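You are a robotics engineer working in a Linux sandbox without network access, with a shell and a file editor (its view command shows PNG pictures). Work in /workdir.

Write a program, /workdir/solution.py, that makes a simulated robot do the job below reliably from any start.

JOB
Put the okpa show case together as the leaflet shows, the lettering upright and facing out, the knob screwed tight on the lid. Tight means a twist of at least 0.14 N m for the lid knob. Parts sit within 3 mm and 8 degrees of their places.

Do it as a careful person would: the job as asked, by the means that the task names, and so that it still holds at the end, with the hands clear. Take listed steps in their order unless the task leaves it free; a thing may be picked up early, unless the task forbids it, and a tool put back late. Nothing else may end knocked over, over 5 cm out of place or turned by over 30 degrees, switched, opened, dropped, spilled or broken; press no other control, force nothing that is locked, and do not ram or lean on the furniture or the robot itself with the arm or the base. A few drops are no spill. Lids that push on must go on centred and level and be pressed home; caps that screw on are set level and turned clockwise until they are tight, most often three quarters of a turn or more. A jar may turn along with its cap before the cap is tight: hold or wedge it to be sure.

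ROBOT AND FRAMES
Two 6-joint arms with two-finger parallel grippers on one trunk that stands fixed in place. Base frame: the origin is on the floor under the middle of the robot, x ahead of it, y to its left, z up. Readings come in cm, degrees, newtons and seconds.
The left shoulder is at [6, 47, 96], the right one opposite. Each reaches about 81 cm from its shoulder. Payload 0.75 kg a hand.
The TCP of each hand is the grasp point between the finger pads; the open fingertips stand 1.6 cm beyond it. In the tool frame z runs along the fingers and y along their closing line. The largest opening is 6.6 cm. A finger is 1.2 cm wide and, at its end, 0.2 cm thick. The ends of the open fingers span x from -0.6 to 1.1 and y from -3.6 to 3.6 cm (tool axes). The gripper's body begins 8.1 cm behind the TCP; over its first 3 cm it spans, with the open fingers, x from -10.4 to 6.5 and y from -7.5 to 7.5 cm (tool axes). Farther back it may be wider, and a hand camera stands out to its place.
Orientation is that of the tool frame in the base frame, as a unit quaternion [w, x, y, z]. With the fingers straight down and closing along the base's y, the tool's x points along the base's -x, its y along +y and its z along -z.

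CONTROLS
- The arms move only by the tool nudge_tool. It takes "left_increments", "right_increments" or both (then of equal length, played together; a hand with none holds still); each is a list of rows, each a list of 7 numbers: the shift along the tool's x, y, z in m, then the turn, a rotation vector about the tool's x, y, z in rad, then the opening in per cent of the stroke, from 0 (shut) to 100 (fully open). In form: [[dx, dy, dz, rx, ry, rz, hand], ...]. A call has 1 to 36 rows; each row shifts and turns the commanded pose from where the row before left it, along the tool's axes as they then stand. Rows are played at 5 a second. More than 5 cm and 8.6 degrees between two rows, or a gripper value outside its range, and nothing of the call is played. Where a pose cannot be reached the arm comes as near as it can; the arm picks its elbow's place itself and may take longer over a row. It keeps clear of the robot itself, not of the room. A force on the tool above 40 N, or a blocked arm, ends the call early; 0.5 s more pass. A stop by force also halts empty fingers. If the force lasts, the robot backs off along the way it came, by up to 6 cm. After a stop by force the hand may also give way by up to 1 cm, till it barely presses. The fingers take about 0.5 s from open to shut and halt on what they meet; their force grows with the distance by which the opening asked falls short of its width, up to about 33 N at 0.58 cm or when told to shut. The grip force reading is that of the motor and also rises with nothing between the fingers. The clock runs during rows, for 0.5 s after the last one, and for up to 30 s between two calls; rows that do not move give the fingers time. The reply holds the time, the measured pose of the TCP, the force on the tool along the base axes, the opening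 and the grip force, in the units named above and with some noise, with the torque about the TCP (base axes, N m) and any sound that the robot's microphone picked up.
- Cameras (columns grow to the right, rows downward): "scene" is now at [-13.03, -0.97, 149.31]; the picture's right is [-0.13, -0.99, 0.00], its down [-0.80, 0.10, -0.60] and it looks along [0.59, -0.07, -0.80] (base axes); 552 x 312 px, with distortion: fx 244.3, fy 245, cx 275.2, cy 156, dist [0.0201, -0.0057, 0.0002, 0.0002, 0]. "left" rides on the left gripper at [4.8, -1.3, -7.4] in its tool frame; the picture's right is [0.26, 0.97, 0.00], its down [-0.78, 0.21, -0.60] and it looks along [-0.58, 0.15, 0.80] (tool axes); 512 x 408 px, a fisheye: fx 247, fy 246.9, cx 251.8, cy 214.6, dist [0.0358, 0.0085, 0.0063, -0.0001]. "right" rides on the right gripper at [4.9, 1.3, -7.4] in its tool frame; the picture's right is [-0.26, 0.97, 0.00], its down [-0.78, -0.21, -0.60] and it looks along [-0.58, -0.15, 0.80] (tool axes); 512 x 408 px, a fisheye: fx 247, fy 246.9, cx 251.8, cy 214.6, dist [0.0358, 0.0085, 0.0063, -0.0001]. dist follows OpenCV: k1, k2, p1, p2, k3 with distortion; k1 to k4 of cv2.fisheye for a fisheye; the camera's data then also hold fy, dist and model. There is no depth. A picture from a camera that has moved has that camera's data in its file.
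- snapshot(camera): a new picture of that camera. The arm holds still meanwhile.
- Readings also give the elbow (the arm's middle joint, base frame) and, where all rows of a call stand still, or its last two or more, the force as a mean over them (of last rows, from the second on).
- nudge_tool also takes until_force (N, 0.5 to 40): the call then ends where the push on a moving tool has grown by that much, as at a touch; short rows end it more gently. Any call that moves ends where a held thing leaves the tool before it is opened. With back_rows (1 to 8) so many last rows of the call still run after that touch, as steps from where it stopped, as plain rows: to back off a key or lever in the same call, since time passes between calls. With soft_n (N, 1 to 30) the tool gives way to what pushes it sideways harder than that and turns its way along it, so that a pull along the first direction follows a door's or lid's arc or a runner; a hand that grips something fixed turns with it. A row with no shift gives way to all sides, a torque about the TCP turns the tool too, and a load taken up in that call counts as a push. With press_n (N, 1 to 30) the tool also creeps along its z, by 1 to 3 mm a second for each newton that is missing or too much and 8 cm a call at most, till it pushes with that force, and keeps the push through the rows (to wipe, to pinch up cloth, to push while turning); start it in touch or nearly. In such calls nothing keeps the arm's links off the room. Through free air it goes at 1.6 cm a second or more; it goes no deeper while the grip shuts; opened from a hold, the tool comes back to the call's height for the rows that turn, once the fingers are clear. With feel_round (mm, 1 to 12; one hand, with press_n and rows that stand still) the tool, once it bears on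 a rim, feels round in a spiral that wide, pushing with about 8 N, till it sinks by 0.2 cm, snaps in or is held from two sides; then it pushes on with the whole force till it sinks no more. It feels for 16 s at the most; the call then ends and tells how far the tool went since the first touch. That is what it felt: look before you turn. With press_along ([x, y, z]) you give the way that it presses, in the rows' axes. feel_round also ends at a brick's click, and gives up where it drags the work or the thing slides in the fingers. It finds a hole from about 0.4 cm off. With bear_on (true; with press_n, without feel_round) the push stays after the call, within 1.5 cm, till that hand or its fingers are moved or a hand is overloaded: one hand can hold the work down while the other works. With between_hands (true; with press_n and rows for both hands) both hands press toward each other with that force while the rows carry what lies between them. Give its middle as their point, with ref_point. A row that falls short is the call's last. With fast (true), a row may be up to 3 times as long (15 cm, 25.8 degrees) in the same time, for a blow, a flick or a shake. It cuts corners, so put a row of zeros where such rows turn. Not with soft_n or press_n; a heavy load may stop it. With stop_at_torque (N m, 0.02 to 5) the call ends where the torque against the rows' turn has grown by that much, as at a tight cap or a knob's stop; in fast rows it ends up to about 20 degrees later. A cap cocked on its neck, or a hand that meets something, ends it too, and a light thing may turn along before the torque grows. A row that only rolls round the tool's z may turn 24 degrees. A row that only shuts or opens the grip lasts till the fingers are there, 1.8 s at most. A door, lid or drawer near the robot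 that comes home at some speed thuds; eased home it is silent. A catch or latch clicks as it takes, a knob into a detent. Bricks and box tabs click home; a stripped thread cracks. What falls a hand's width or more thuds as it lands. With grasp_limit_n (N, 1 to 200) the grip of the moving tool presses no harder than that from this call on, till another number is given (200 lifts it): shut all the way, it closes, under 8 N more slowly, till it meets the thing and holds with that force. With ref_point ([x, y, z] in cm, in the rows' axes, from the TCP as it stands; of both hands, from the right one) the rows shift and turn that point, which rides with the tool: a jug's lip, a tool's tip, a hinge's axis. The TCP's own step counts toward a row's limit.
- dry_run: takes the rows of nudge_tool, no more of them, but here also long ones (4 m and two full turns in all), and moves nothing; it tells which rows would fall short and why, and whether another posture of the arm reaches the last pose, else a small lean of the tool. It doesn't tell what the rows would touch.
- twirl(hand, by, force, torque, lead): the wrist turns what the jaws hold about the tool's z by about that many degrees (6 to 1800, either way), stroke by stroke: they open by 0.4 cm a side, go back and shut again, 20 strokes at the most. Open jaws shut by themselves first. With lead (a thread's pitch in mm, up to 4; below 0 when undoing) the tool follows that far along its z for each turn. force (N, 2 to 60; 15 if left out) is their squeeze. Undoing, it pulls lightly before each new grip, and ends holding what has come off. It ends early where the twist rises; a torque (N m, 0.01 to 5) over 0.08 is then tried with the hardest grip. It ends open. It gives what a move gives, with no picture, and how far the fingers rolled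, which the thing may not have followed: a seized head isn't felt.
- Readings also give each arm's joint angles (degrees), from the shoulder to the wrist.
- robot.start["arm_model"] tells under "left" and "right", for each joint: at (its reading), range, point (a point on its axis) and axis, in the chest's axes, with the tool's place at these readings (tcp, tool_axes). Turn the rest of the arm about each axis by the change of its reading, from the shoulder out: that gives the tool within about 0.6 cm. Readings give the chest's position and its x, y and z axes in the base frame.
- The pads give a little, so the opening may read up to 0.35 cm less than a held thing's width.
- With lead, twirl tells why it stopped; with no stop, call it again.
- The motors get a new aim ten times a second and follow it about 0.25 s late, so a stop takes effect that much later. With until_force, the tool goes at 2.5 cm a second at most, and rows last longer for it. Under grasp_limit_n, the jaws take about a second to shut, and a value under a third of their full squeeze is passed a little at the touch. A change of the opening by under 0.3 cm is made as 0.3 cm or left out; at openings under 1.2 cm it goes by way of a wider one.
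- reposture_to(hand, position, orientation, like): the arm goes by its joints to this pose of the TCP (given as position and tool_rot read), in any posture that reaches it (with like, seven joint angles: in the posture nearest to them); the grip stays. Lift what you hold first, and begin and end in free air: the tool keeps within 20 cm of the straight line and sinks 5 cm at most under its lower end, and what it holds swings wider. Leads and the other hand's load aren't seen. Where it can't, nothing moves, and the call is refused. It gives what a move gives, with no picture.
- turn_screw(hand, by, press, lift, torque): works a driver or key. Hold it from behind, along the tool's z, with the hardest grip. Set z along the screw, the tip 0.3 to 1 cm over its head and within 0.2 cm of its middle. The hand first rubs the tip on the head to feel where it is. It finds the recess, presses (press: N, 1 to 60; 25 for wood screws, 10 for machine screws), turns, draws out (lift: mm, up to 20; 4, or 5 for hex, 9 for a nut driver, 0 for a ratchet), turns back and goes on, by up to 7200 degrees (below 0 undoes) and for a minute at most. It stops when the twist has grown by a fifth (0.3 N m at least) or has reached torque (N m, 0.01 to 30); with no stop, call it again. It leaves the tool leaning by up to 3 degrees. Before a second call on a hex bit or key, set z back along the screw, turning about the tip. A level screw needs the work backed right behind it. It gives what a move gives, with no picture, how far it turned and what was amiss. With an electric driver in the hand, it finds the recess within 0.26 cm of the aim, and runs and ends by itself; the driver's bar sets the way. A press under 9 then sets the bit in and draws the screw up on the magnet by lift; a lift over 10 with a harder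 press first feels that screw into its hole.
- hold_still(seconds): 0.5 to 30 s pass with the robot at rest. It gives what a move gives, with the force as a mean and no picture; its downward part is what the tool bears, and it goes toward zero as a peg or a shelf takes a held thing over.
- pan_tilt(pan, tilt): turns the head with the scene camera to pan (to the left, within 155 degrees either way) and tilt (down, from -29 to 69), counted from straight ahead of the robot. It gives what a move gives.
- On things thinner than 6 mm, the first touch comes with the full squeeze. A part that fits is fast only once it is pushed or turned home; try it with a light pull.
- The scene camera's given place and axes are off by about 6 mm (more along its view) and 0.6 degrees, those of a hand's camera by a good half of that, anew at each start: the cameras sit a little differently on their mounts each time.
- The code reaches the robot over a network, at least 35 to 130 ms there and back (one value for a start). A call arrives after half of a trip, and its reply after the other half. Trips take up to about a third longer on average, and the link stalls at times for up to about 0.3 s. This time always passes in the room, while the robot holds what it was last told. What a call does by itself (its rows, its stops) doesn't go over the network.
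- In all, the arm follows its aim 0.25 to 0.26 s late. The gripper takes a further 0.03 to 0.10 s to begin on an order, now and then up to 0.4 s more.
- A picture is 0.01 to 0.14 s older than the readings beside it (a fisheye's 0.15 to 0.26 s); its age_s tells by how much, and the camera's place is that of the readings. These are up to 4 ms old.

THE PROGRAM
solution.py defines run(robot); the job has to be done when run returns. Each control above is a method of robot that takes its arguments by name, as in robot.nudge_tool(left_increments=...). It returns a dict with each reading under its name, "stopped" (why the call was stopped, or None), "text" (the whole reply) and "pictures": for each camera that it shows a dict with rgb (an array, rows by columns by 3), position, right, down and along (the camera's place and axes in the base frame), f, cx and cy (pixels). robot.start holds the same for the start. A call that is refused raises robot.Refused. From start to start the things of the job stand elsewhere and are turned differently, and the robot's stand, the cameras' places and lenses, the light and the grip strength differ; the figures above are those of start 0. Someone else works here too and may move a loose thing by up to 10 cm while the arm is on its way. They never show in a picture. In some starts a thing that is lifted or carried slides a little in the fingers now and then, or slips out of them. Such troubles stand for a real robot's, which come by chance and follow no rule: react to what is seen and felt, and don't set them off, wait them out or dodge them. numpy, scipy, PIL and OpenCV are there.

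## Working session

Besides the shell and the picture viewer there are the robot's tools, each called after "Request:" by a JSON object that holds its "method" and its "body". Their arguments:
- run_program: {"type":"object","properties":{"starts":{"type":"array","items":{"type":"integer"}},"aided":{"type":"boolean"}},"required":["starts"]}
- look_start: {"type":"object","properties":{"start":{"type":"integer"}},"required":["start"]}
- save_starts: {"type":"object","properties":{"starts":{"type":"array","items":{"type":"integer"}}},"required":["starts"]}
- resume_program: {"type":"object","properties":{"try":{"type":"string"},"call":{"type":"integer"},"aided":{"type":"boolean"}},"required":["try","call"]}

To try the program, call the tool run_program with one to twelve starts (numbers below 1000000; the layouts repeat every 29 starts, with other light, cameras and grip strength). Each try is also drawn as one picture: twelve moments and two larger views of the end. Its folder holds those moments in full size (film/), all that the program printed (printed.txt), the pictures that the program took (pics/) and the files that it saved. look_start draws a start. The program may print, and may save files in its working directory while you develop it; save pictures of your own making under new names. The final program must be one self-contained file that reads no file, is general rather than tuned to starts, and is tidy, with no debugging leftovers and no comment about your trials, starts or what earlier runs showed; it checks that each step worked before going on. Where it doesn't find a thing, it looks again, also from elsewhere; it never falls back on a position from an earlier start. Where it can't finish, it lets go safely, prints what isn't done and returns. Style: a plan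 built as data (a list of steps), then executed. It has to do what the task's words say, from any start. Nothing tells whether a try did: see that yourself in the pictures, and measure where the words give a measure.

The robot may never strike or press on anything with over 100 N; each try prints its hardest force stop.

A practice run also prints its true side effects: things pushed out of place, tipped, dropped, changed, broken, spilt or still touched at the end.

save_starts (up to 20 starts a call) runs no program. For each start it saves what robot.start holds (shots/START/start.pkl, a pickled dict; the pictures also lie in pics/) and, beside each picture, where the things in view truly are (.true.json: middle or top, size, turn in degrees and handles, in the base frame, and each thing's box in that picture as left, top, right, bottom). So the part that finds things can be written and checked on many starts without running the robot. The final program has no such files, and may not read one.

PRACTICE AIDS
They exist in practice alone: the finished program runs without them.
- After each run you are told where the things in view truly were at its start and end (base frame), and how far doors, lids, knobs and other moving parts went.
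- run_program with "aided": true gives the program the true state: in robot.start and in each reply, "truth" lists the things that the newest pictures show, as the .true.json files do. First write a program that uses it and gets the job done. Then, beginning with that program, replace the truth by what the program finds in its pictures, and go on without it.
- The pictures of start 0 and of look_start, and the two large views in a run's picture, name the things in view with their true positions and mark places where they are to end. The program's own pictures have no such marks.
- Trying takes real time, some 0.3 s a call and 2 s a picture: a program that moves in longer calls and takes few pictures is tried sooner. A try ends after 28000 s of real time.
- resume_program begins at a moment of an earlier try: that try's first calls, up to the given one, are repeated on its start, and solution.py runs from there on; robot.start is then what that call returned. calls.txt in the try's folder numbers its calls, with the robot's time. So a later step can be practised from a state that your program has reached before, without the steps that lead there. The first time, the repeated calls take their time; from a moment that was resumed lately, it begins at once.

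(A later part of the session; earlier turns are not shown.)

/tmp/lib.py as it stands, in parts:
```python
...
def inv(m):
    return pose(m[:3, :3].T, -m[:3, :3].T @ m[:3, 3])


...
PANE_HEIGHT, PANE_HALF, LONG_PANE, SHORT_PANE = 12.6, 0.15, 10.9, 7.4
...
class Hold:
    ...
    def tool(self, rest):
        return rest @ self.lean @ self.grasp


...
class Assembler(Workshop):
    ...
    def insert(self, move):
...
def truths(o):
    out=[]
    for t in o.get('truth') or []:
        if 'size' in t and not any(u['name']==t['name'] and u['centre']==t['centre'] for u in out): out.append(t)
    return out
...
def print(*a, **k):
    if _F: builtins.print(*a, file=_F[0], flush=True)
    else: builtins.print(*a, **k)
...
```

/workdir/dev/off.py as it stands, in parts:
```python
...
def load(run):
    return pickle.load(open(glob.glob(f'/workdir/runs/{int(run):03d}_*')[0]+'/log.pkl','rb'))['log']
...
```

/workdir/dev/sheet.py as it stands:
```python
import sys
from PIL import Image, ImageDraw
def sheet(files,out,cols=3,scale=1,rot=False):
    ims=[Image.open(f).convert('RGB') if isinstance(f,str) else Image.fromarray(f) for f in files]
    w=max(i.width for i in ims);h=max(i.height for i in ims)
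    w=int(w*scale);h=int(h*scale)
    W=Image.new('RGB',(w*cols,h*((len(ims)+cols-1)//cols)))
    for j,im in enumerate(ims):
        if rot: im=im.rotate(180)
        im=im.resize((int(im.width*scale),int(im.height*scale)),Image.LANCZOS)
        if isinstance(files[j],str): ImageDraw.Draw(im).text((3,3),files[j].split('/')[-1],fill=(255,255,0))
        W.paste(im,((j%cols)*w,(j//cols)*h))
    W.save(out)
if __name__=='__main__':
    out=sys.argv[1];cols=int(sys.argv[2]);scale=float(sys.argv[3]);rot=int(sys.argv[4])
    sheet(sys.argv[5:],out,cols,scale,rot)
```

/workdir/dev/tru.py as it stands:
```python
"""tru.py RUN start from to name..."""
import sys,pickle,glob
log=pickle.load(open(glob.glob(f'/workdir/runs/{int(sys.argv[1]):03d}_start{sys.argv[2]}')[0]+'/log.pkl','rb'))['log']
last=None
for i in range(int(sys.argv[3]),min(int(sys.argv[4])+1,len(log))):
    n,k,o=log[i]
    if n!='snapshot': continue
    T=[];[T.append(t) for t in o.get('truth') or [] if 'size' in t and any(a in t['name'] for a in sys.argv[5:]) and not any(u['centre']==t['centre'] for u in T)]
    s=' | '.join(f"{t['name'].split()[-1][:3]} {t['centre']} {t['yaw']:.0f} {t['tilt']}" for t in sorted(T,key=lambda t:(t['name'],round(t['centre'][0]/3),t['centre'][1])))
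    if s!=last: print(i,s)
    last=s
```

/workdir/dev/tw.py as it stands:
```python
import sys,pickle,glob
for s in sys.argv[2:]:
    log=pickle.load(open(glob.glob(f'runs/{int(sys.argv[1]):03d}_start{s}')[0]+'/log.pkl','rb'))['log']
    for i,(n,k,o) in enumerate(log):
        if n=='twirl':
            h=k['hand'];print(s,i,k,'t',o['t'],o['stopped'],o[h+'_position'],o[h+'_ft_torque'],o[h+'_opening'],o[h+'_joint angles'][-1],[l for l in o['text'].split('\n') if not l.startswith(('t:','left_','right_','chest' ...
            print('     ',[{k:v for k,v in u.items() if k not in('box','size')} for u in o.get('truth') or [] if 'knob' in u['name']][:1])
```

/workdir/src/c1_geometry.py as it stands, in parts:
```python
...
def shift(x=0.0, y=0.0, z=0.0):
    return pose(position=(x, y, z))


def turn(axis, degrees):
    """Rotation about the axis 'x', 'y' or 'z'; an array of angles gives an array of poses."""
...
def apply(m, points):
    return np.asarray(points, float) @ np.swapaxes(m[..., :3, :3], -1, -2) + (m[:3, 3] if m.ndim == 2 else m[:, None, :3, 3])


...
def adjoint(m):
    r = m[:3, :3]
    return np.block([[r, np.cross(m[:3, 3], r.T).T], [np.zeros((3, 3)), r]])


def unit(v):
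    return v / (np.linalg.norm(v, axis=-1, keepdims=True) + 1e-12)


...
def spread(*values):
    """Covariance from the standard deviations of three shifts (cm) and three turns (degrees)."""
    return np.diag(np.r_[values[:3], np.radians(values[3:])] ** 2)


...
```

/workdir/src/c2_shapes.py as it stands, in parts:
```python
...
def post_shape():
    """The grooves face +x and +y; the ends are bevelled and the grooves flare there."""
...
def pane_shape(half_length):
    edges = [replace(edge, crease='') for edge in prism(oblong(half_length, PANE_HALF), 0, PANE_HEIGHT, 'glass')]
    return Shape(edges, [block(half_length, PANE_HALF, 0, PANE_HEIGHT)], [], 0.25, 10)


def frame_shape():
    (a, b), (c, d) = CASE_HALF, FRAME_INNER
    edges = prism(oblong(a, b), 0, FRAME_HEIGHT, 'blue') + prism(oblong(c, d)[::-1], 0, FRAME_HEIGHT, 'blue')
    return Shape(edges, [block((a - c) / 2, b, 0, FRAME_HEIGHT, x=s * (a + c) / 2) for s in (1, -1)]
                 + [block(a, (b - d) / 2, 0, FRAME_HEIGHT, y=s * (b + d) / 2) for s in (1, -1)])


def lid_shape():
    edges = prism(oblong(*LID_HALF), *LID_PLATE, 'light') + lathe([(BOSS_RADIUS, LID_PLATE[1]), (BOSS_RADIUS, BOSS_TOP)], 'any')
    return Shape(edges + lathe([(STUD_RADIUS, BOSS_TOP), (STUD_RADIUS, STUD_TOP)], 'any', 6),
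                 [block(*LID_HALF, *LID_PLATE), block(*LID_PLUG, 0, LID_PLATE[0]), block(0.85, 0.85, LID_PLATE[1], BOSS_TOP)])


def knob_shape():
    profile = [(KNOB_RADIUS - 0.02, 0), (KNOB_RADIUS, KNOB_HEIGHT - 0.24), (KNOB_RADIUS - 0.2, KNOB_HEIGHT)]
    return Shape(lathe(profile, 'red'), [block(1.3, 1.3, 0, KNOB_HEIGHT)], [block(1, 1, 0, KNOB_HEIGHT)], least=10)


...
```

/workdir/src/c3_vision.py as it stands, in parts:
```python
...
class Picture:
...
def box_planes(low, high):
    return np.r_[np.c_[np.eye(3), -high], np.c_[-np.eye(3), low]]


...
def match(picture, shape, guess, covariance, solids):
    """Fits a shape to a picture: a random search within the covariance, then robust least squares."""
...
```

```bash
cd /workdir && export OMP_NUM_THREADS=1 && cat > dev/h3.py <<'E'
import sys,glob,pickle,numpy as np,time;sys.path.insert(0,'/workdir/dev')
from off import *
np.set_printoptions(precision=2,suppress=True,linewidth=220)
SH={'post':post_shape(),'short pane':pane_shape(SHORT_PANE),'plain pane':pane_shape(LONG_PANE),'lettered pane':pane_shape(LONG_PANE),'knob':knob_shape(),'lid':lid_shape(),'top frame':frame_shape()}
H={'post':7.75,'knob':1.2,'lid':1.9,'top frame':.9}
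out=[]
for run in sys.argv[2:]:
  log=pickle.load(open(f'runs/{run}/log.pkl','rb'))['log'];rec=pickle.load(open(f'/tmp/rec_{run}.pkl','rb'))
  for r in rec:
    if r['parent'] in('left','right') and r['thing'] in SH and r['thing'] not in('lid','top frame'):
        o=log[r['n']][2];T=[t for t in truths(o) if r['thing'].split()[-1] in t['name']];sh=SH[r['thing']]
        pic=Picture(o['pictures'][r['cam'].split()[0]]);tool=r['pose']@inv(r['local'])
        own=len(sh.screens);so=[p@inv(r['pose']) for p in r['solids']]
        mine=[box_planes(*b) for b in sh.screens]
        others=[w for p,w in zip(r['solids'],so) if not any(p.shape==m.shape and np.allclose(p,m,atol=1e-6) for m in mine)]
        def meas(at,cov):
            g=inv(at)@r['campose'];return match(pic,sh,g,cov,[p@at for p in others]+mine)
        def err(m):
            if not T or m is None: return np.full(3,np.nan)
            c=apply(r['campose']@inv(m.camera),[0,0,H.get(r['thing'],6.3)]);return min([t['centre']-c for t in T],key=np.linalg.norm)
        t0=time.time();m0=meas(r['pose'],r['cov'])
        if m0 is None: continue
        down=unit(tool[:3,:3].T@-Z*[1,0,1]);alts=[]
        for d in(0,1,2,3):
            for a in (0,):
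                at=tool@shift(*d*down)@turn('y',a)@r['local'];A=adjoint(inv(r['campose'])@tool)
                m=meas(at,r['cov']+A@spread(.3,.01,.4,.5,3,.3)@A.T)
                alts.append((-99,0,0,np.zeros(3)) if m is None else(m.evidence,m.share,m.good,err(m)))
        b=max(range(4),key=lambda i:alts[i][0])
        print(run[4:],r['n'],r['thing'][:5],'own' if r['cam'][0]==r['parent'][0] else 'hlp','%.2f ev %.1f'%(m0.share,m0.evidence),err(m0),'| gain',np.array([a[0] for a in alts])-m0.evidence,'sh %.2f'%alts[b][1],alts[b][3],'%.1fs'%(time.time()-t0),flush=True)
E
(python3 dev/h3.py x 012_start3 012_start4 012_start6 012_start14 > /tmp/h3a.txt &  python3 dev/h3.py x 012_start15 012_start10 012_start9 012_start5 > /tmp/h3b.txt; wait); cat /tmp/h3a.txt /tmp/h3b.txt > /tmp/h3.txt; wc -l /tmp/h3.txt; python3 - <<'E'
import re,numpy as np
for l in open('/tmp/h3.txt'):
    v=[np.array(x.split(),float) for x in re.findall(r'\[([^\]]*)\]',l)]
    if v[1].max()>2.5 or np.linalg.norm(v[0])>1: print(l.strip())
E
```

```text
300 /tmp/h3.txt
start3 71 post own 0.65 ev 8.1 [ 0.02 -0.11 -1.47] | gain [ 2.8  18.84 15.62 -5.87] sh 0.84 [-0.2  -0.16  0.07] 0.4s
start3 74 post own 0.63 ev 9.3 [ 0.03 -0.52 -2.02] | gain [-0.03  3.18 -3.93 -4.83] sh 0.81 [ 0.   -0.23 -0.49] 0.5s
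start3 75 post hlp 0.73 ev 3.8 [ 0.06 -0.52 -2.16] | gain [ 5.6   8.76 13.42 11.09] sh 0.91 [ 0.05 -0.06 -0.09] 0.3s
start3 77 post own 0.76 ev 15.3 [ 0.02 -0.11 -2.17] | gain [ -4.25  -2.29  -4.59 -10.41] sh 0.79 [ 0.02 -0.14 -1.96] 0.4s
start3 78 post hlp 0.78 ev 4.5 [ 0.08 -0.12 -2.15] | gain [ 2.73  5.86 11.51  8.7 ] sh 0.88 [ 0.06 -0.11 -0.21] 0.3s
start3 87 post own 0.46 ev -6.9 [ 0.48 -0.39  0.45] | gain [15.67  4.24  8.11  4.49] sh 0.64 [ 0.42 -0.22 -0.05] 0.4s
start3 88 post hlp 0.27 ev -6.7 [ 0.47 -0.39  0.43] | gain [ 8.86 -0.69 -2.76 -2.78] sh 0.36 [ 0.29 -0.92 -0.25] 0.2s
start3 95 post hlp 0.91 ev 14.1 [ 0.05 -0.23  0.18] | gain [ 2.82 -4.59 -1.82 -7.96] sh 0.92 [ 0.05 -0.14 -0.13] 0.3s
start3 97 post own 0.75 ev 3.6 [ 0.09 -0.17  0.07] | gain [17.34 -0.09 -3.29 -1.99] sh 0.86 [ 0.09 -0.17 -0.11] 0.4s
start3 98 post hlp 0.87 ev 12.1 [ 0.11 -0.15  0.17] | gain [ 7.99  2.8  -2.52 -2.32] sh 0.93 [ 0.1  -0.04 -0.12] 0.3s
start4 35 post own 0.69 ev 6.7 [ 0.11 -0.19 -2.54] | gain [ 6.48  5.09 16.67 16.82] sh 0.99 [ 0.1  -0.16 -0.1 ] 0.4s
start4 40 post own 0.57 ev 7.7 [ 0.1   1.   -2.63] | gain [-1.42 -5.77 -2.22  2.33] sh 0.69 [ 0.03 -0.12  0.28] 0.5s
start4 41 post hlp 0.40 ev -1.1 [ 0.01  0.98 -2.74] | gain [-1.84  1.79  2.02  0.34] sh 0.44 [-0.01  0.39 -1.14] 0.2s
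start4 43 post own 0.59 ev 2.4 [-0.01  1.1  -2.54] | gain [5.69 2.37 6.77 3.8 ] sh 0.63 [-0.05  0.6  -0.65] 0.5s
start4 44 post hlp 0.33 ev -4.7 [-0.01  1.08 -2.51] | gain [3.46 5.62 4.09 3.17] sh 0.43 [-0.05  0.42 -1.79] 0.2s
start4 51 post hlp 0.44 ev 1.9 [ 0.16  1.79 -1.63] | gain [-0.24  0.17  0.78 -1.41] sh 0.49 [ 0.04  1.52 -0.34] 0.2s
start6 39 post hlp 0.97 ev 18.5 [-0.07  0.14  0.09] | gain [ 0.69  6.29 -7.66 -7.88] sh 0.96 [-0.08  0.18  0.12] 0.3s
start6 89 post own 0.78 ev 9.8 [-0.05  0.    0.08] | gain [ 0.5   2.92  0.78 -2.65] sh 0.86 [-0.06  0.05  0.21] 0.3s
start6 119 post hlp 0.95 ev 16.3 [-0.01  0.02  0.14] | gain [ 4.13  0.69 -1.74 -2.11] sh 0.97 [-0.01  0.03  0.25] 0.4s
start6 122 post hlp 0.89 ev 15.5 [-0.03 -0.04  0.08] | gain [ 3.38  0.31  0.68 -0.32] sh 0.91 [-0.03 -0.04  0.19] 0.4s
start6 143 post own 0.62 ev 5.6 [ 0.07 -0.01 -1.61] | gain [ 0.11  5.86 15.37  9.95] sh 0.94 [0.03 0.09 0.16] 0.3s
start6 144 post hlp 0.67 ev 5.8 [ 0.07  0.03 -1.61] | gain [0.53 6.04 8.65 5.91] sh 0.94 [0.08 0.07 0.23] 0.2s
start6 146 post own 0.62 ev 1.6 [ 0.04  0.09 -1.66] | gain [ 8.95 12.76 13.04  0.74] sh 0.94 [0.06 0.03 0.08] 0.3s
start6 147 post hlp 0.78 ev 7.3 [ 0.05  0.06 -1.67] | gain [0.69 1.33 3.42 2.02] sh 0.80 [ 0.06 -0.04  0.13] 0.2s
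start6 154 post hlp 0.76 ev 7.8 [ 0.11 -0.    1.08] | gain [0.9  0.89 0.75 3.59] sh 0.80 [0.06 0.03 3.51] 0.2s
start14 99 post own 0.38 ev -0.2 [ 0.46  1.64 -3.53] | gain [-1.72  7.78  5.59  3.91] sh 0.43 [ 0.33  1.83 -1.11] 0.3s
start14 100 post hlp 0.79 ev 8.1 [ 0.11  1.72 -3.17] | gain [2.63 1.06 3.74 3.03] sh 0.84 [-0.08  1.77 -0.9 ] 0.3s
start14 102 post own 0.40 ev -0.7 [ 0.37  2.06 -2.43] | gain [ 4.88  5.73  0.13 -2.64] sh 0.50 [ 0.45  1.66 -1.52] 0.4s
start14 103 post hlp 0.41 ev -5.2 [ 0.32  2.05 -2.51] | gain [-93.83 -93.83 -93.83 -93.83] sh 0.00 [0. 0. 0.] 0.2s
start15 38 post hlp 0.82 ev 16.1 [-0.04 -0.12  0.27] | gain [ 6.45  1.87 -3.   -3.59] sh 0.90 [-0.15  0.07  0.18] 0.5s
start15 40 post hlp 0.76 ev 16.3 [-0.11  0.12  0.02] | gain [  5.49 -10.2   -9.46  -8.13] sh 0.82 [-0.16  0.2  -0.02] 0.5s
start15 47 post own 0.61 ev 4.4 [ 0.12  0.01 -0.2 ] | gain [16.8   2.72  8.79  6.18] sh 0.79 [0.09 0.06 0.05] 0.4s
start15 102 post hlp 0.48 ev 2.9 [ 0.06 -0.02  0.05] | gain [20.25 16.93 15.27 11.8 ] sh 0.99 [-0.01  0.02 -0.01] 0.2s
start15 105 post hlp 0.54 ev 4.8 [ 0.08 -0.08  0.02] | gain [12.94 11.19  6.51  6.41] sh 0.98 [-0.01 -0.08 -0.  ] 0.2s
start15 314 knob own 0.18 ev -12.4 [0.02 0.19 0.51] | gain [14.05  7.51 -0.39  0.25] sh 0.40 [0.   0.41 0.31] 0.2s
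start15 319 knob hlp 0.71 ev 3.8 [-0.06  0.09 -0.04] | gain [  6.1    4.85 -14.15 -16.85] sh 1.00 [-0.08  0.07 -0.1 ] 0.1s
start10 41 post hlp 0.87 ev 12.5 [-0.17 -0.02  0.1 ] | gain [ 2.53  0.22 -0.72 -0.34] sh 0.94 [-0.12 -0.02  0.07] 0.4s
start10 115 post hlp 0.63 ev 4.9 [ 0.   -0.04 -0.11] | gain [2.6  3.15 1.35 2.24] sh 0.75 [ 0.01 -0.07  0.86] 0.2s
start9 95 post hlp 0.83 ev 12.8 [ 0.11 -0.18  0.1 ] | gain [ 0.28 -0.53  2.94  0.24] sh 0.85 [ 0.17 -0.45  2.18] 0.2s
start9 153 short hlp 0.50 ev 7.2 [-0.19 -0.26  0.11] | gain [ 6.25  4.63 -0.06 -3.97] sh 0.93 [-0.12 -0.12  0.16] 0.3s
start9 160 short hlp 0.67 ev 8.9 [-0.15 -0.18  0.16] | gain [ 4.5   1.32 -0.87 -7.4 ] sh 0.92 [-0.1  -0.13  0.21] 0.3s
start9 175 short hlp 0.39 ev 3.2 [-0.   -0.04 -0.02] | gain [8.29 7.51 5.88 0.84] sh 0.81 [-0.04 -0.1   0.2 ] 0.3s
start9 353 knob own 0.55 ev 7.7 [-0.08 -0.13  0.14] | gain [ -7.    -6.84   3.09 -16.16] sh 0.69 [-0.66 -0.22  0.77] 0.2s
start5 54 post hlp 0.95 ev 16.7 [-0.   -0.25  0.27] | gain [4.31 1.18 0.41 0.13] sh 0.99 [-0.01 -0.2   0.08] 0.3s
start5 397 knob hlp 0.08 ev -8.8 [-0.03  0.07  0.06] | gain [21.55 21.3  -1.72 -5.05] sh 0.96 [-0.23  0.38  0.57] 0.1s
start5 400 knob hlp 0.00 ev -10.8 [-0.04  0.08  0.04] | gain [23.55 24.75 -0.1   0.07] sh 0.93 [-0.35  0.58  0.52] 0.1s
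```

```bash
cd /workdir && export OMP_NUM_THREADS=1 && python3 dev/tru.py 12 14 90 104 post | cut -c1-260; python3 dev/lv.py runs/012_start14 2 1 -o 96 99 100 102 2>&1 | tail -1; python3 dev/lv.py runs/012_start14 2 1 | head -c 600; python3 dev/tw.py 12 9 5 15 | cut -c1-700
```

```text
94 pos [54.7, 2.1, 82.3] 89 0 | pos [54.5, 18.0, 82.3] -179 0 | pos [60.2, 27.2, 82.6] -1 0 | pos [60.1, 33.5, 85.3] 179 1 | boa [47.8, 35.0, 75.3] -91 0
99 pos [32.9, 3.2, 84.4] -6 5 | pos [54.7, 2.1, 82.3] 89 0 | pos [54.5, 18.0, 82.3] -179 0 | pos [60.2, 27.2, 82.6] -1 0 | boa [47.8, 35.0, 75.3] -91 0
102 pos [32.8, 3.0, 84.4] -11 6 | pos [54.7, 2.1, 82.3] 89 0 | pos [54.5, 18.0, 82.3] -179 0 | pos [60.2, 27.2, 82.6] -1 0 | boa [47.8, 35.0, 75.3] -91 0
KeyError: 'camera'
[(3, 's'), (4, 's'), (5, 'l'), (7, 'l'), (8, 'r'), (10, 'r'), (12, 'l'), (14, 'l'), (18, 'r'), (20, 'r'), (25, 'l'), (26, 'r'), (28, 'l'), (30, 'l'), (36, 'l'), (40, 'l'), (41, 'r'), (43, 'l'), (44, 'r'), (47, 'r'), (52, 'r'), (53, 'l'), (55, 'l'), (57, 'l'), (61, 'l'), (64, 'l'), (65, 'r'), (67, 'l'), (68, 'r'), (73, 'l'), (74, 'r'), (77, 'r'), (82, 'r'), (83, 'l'), (85, 'l'), (87, 'l'), (94, 'l'), (99, 'l'), (100, 'r'), (102, 'l'), (103, 'r')]
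9 379 {'hand': 'left', 'by': 1080, 'torque': 0.22, 'lead': 1.0} t 680.7 None [39.58, 8.28, 94.09] [-0.02, -0.04, 0.07] 6.6 -155.8 ['fingers rolled: 870.0', 'strokes: 6'] ['stopped', 'text', 't', 'chest position', 'chest axes', 'head pan, tilt', 'fingers rolled', 'strokes', 'truth', 'pictures']
      [{'name': 'lid knob', 'centre': [39.4, 8.4, 94.5], 'yaw': -142.0, 'tilt': 0, 'foot_top_z': [93.3, 95.7]}]
9 380 {'hand': 'left', 'by': 1080, 'torque': 0.22, 'lead': 1.0} t 780.1 the twist at the wrist rose to the torque asked for [39.31, 8.38, 93.33] [-0.09, 0.0, -0.1] 6.58 -22.9 ['fingers rolled: 580.0', 'strokes: 7', 'stopped: the twist at the wrist rose to the torque asked for'] ['stopped', 'text', 't', 'chest position', 'chest axes', 'head pan, tilt', 'fingers rolled', 'strokes', 'truth', 'pictures']
      [{'name': 'lid knob', 'centre': [39.3, 8.4, 94.3], 'yaw': 6.0, 'tilt': 0, 'foot_top_z': [93.1, 95.5]}]
5 416 {'hand': 'right', 'by': 1080, 'torque': 0.22, 'lead': 1.0} t 734.0 None [42.59, -5.32, 95.47] [0.0, 0.02, 0.06] 6.6 145.1 ['fingers rolled: 452.0', 'strokes: 7'] ['stopped', 'text', 't', 'chest position', 'chest axes', 'head pan, tilt', 'fingers rolled', 'strokes', 'truth', 'pictures']
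      [{'name': 'lid knob', 'centre': [42.2, -4.7, 94.6], 'yaw': 94.0, 'tilt': 0, 'foot_top_z': [93.4, 95.8]}]
5 417 {'hand': 'right', 'by': 1080, 'torque': 0.22, 'lead': 1.0} t 794.5 None [41.95, -5.27, 93.66] [-0.04, 0.0, -0.02] 6.6 154.0 ['fingers rolled: 219.0', 'strokes: 3'] ['stopped', 'text', 't', 'chest position', 'chest axes', 'head pan, tilt', 'fingers rolled', 'strokes', 'truth', 'pictures']
      [{'name': 'lid knob', 'centre': [42.1, -4.8, 94.5], 'yaw': -122.0, 'tilt': 0, 'foot_top_z': [93.3, 95.7]}]
15 339 {'hand': 'right', 'by': 1080, 'torque': 0.22, 'lead': 1.0} t 650.6 None [39.32, -8.27, 94.99] [0.01, -0.05, 0.06] 6.57 147.1 ['fingers rolled: 424.0', 'strokes: 6'] ['stopped', 'text', 't', 'chest position', 'chest axes', 'head pan, tilt', 'fingers rolled', 'strokes', 'truth', 'pictures']
      [{'name': 'lid knob', 'centre': [39.2, -8.0, 94.6], 'yaw': -139.0, 'tilt': 0, 'foot_top_z': [93.4, 95.8]}]
15 340 {'hand': 'right', 'by': 1080, 'torque': 0.22, 'lead': 1.0} t 713.3 None [39.37, -8.61, 94.48] [-0.03, 0.03, 0.02] 4.9 144.6 ['fingers rolled: 812.0', 'strokes: 6'] ['stopped', 'text', 't', 'chest position', 'chest axes', 'head pan, tilt', 'fingers rolled', 'strokes', 'truth', 'pictures']
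      [{'name': 'lid knob', 'centre': [39.1, -8.2, 94.4], 'yaw': 135.0, 'tilt': 0, 'foot_top_z': [93.2, 95.6]}]
```

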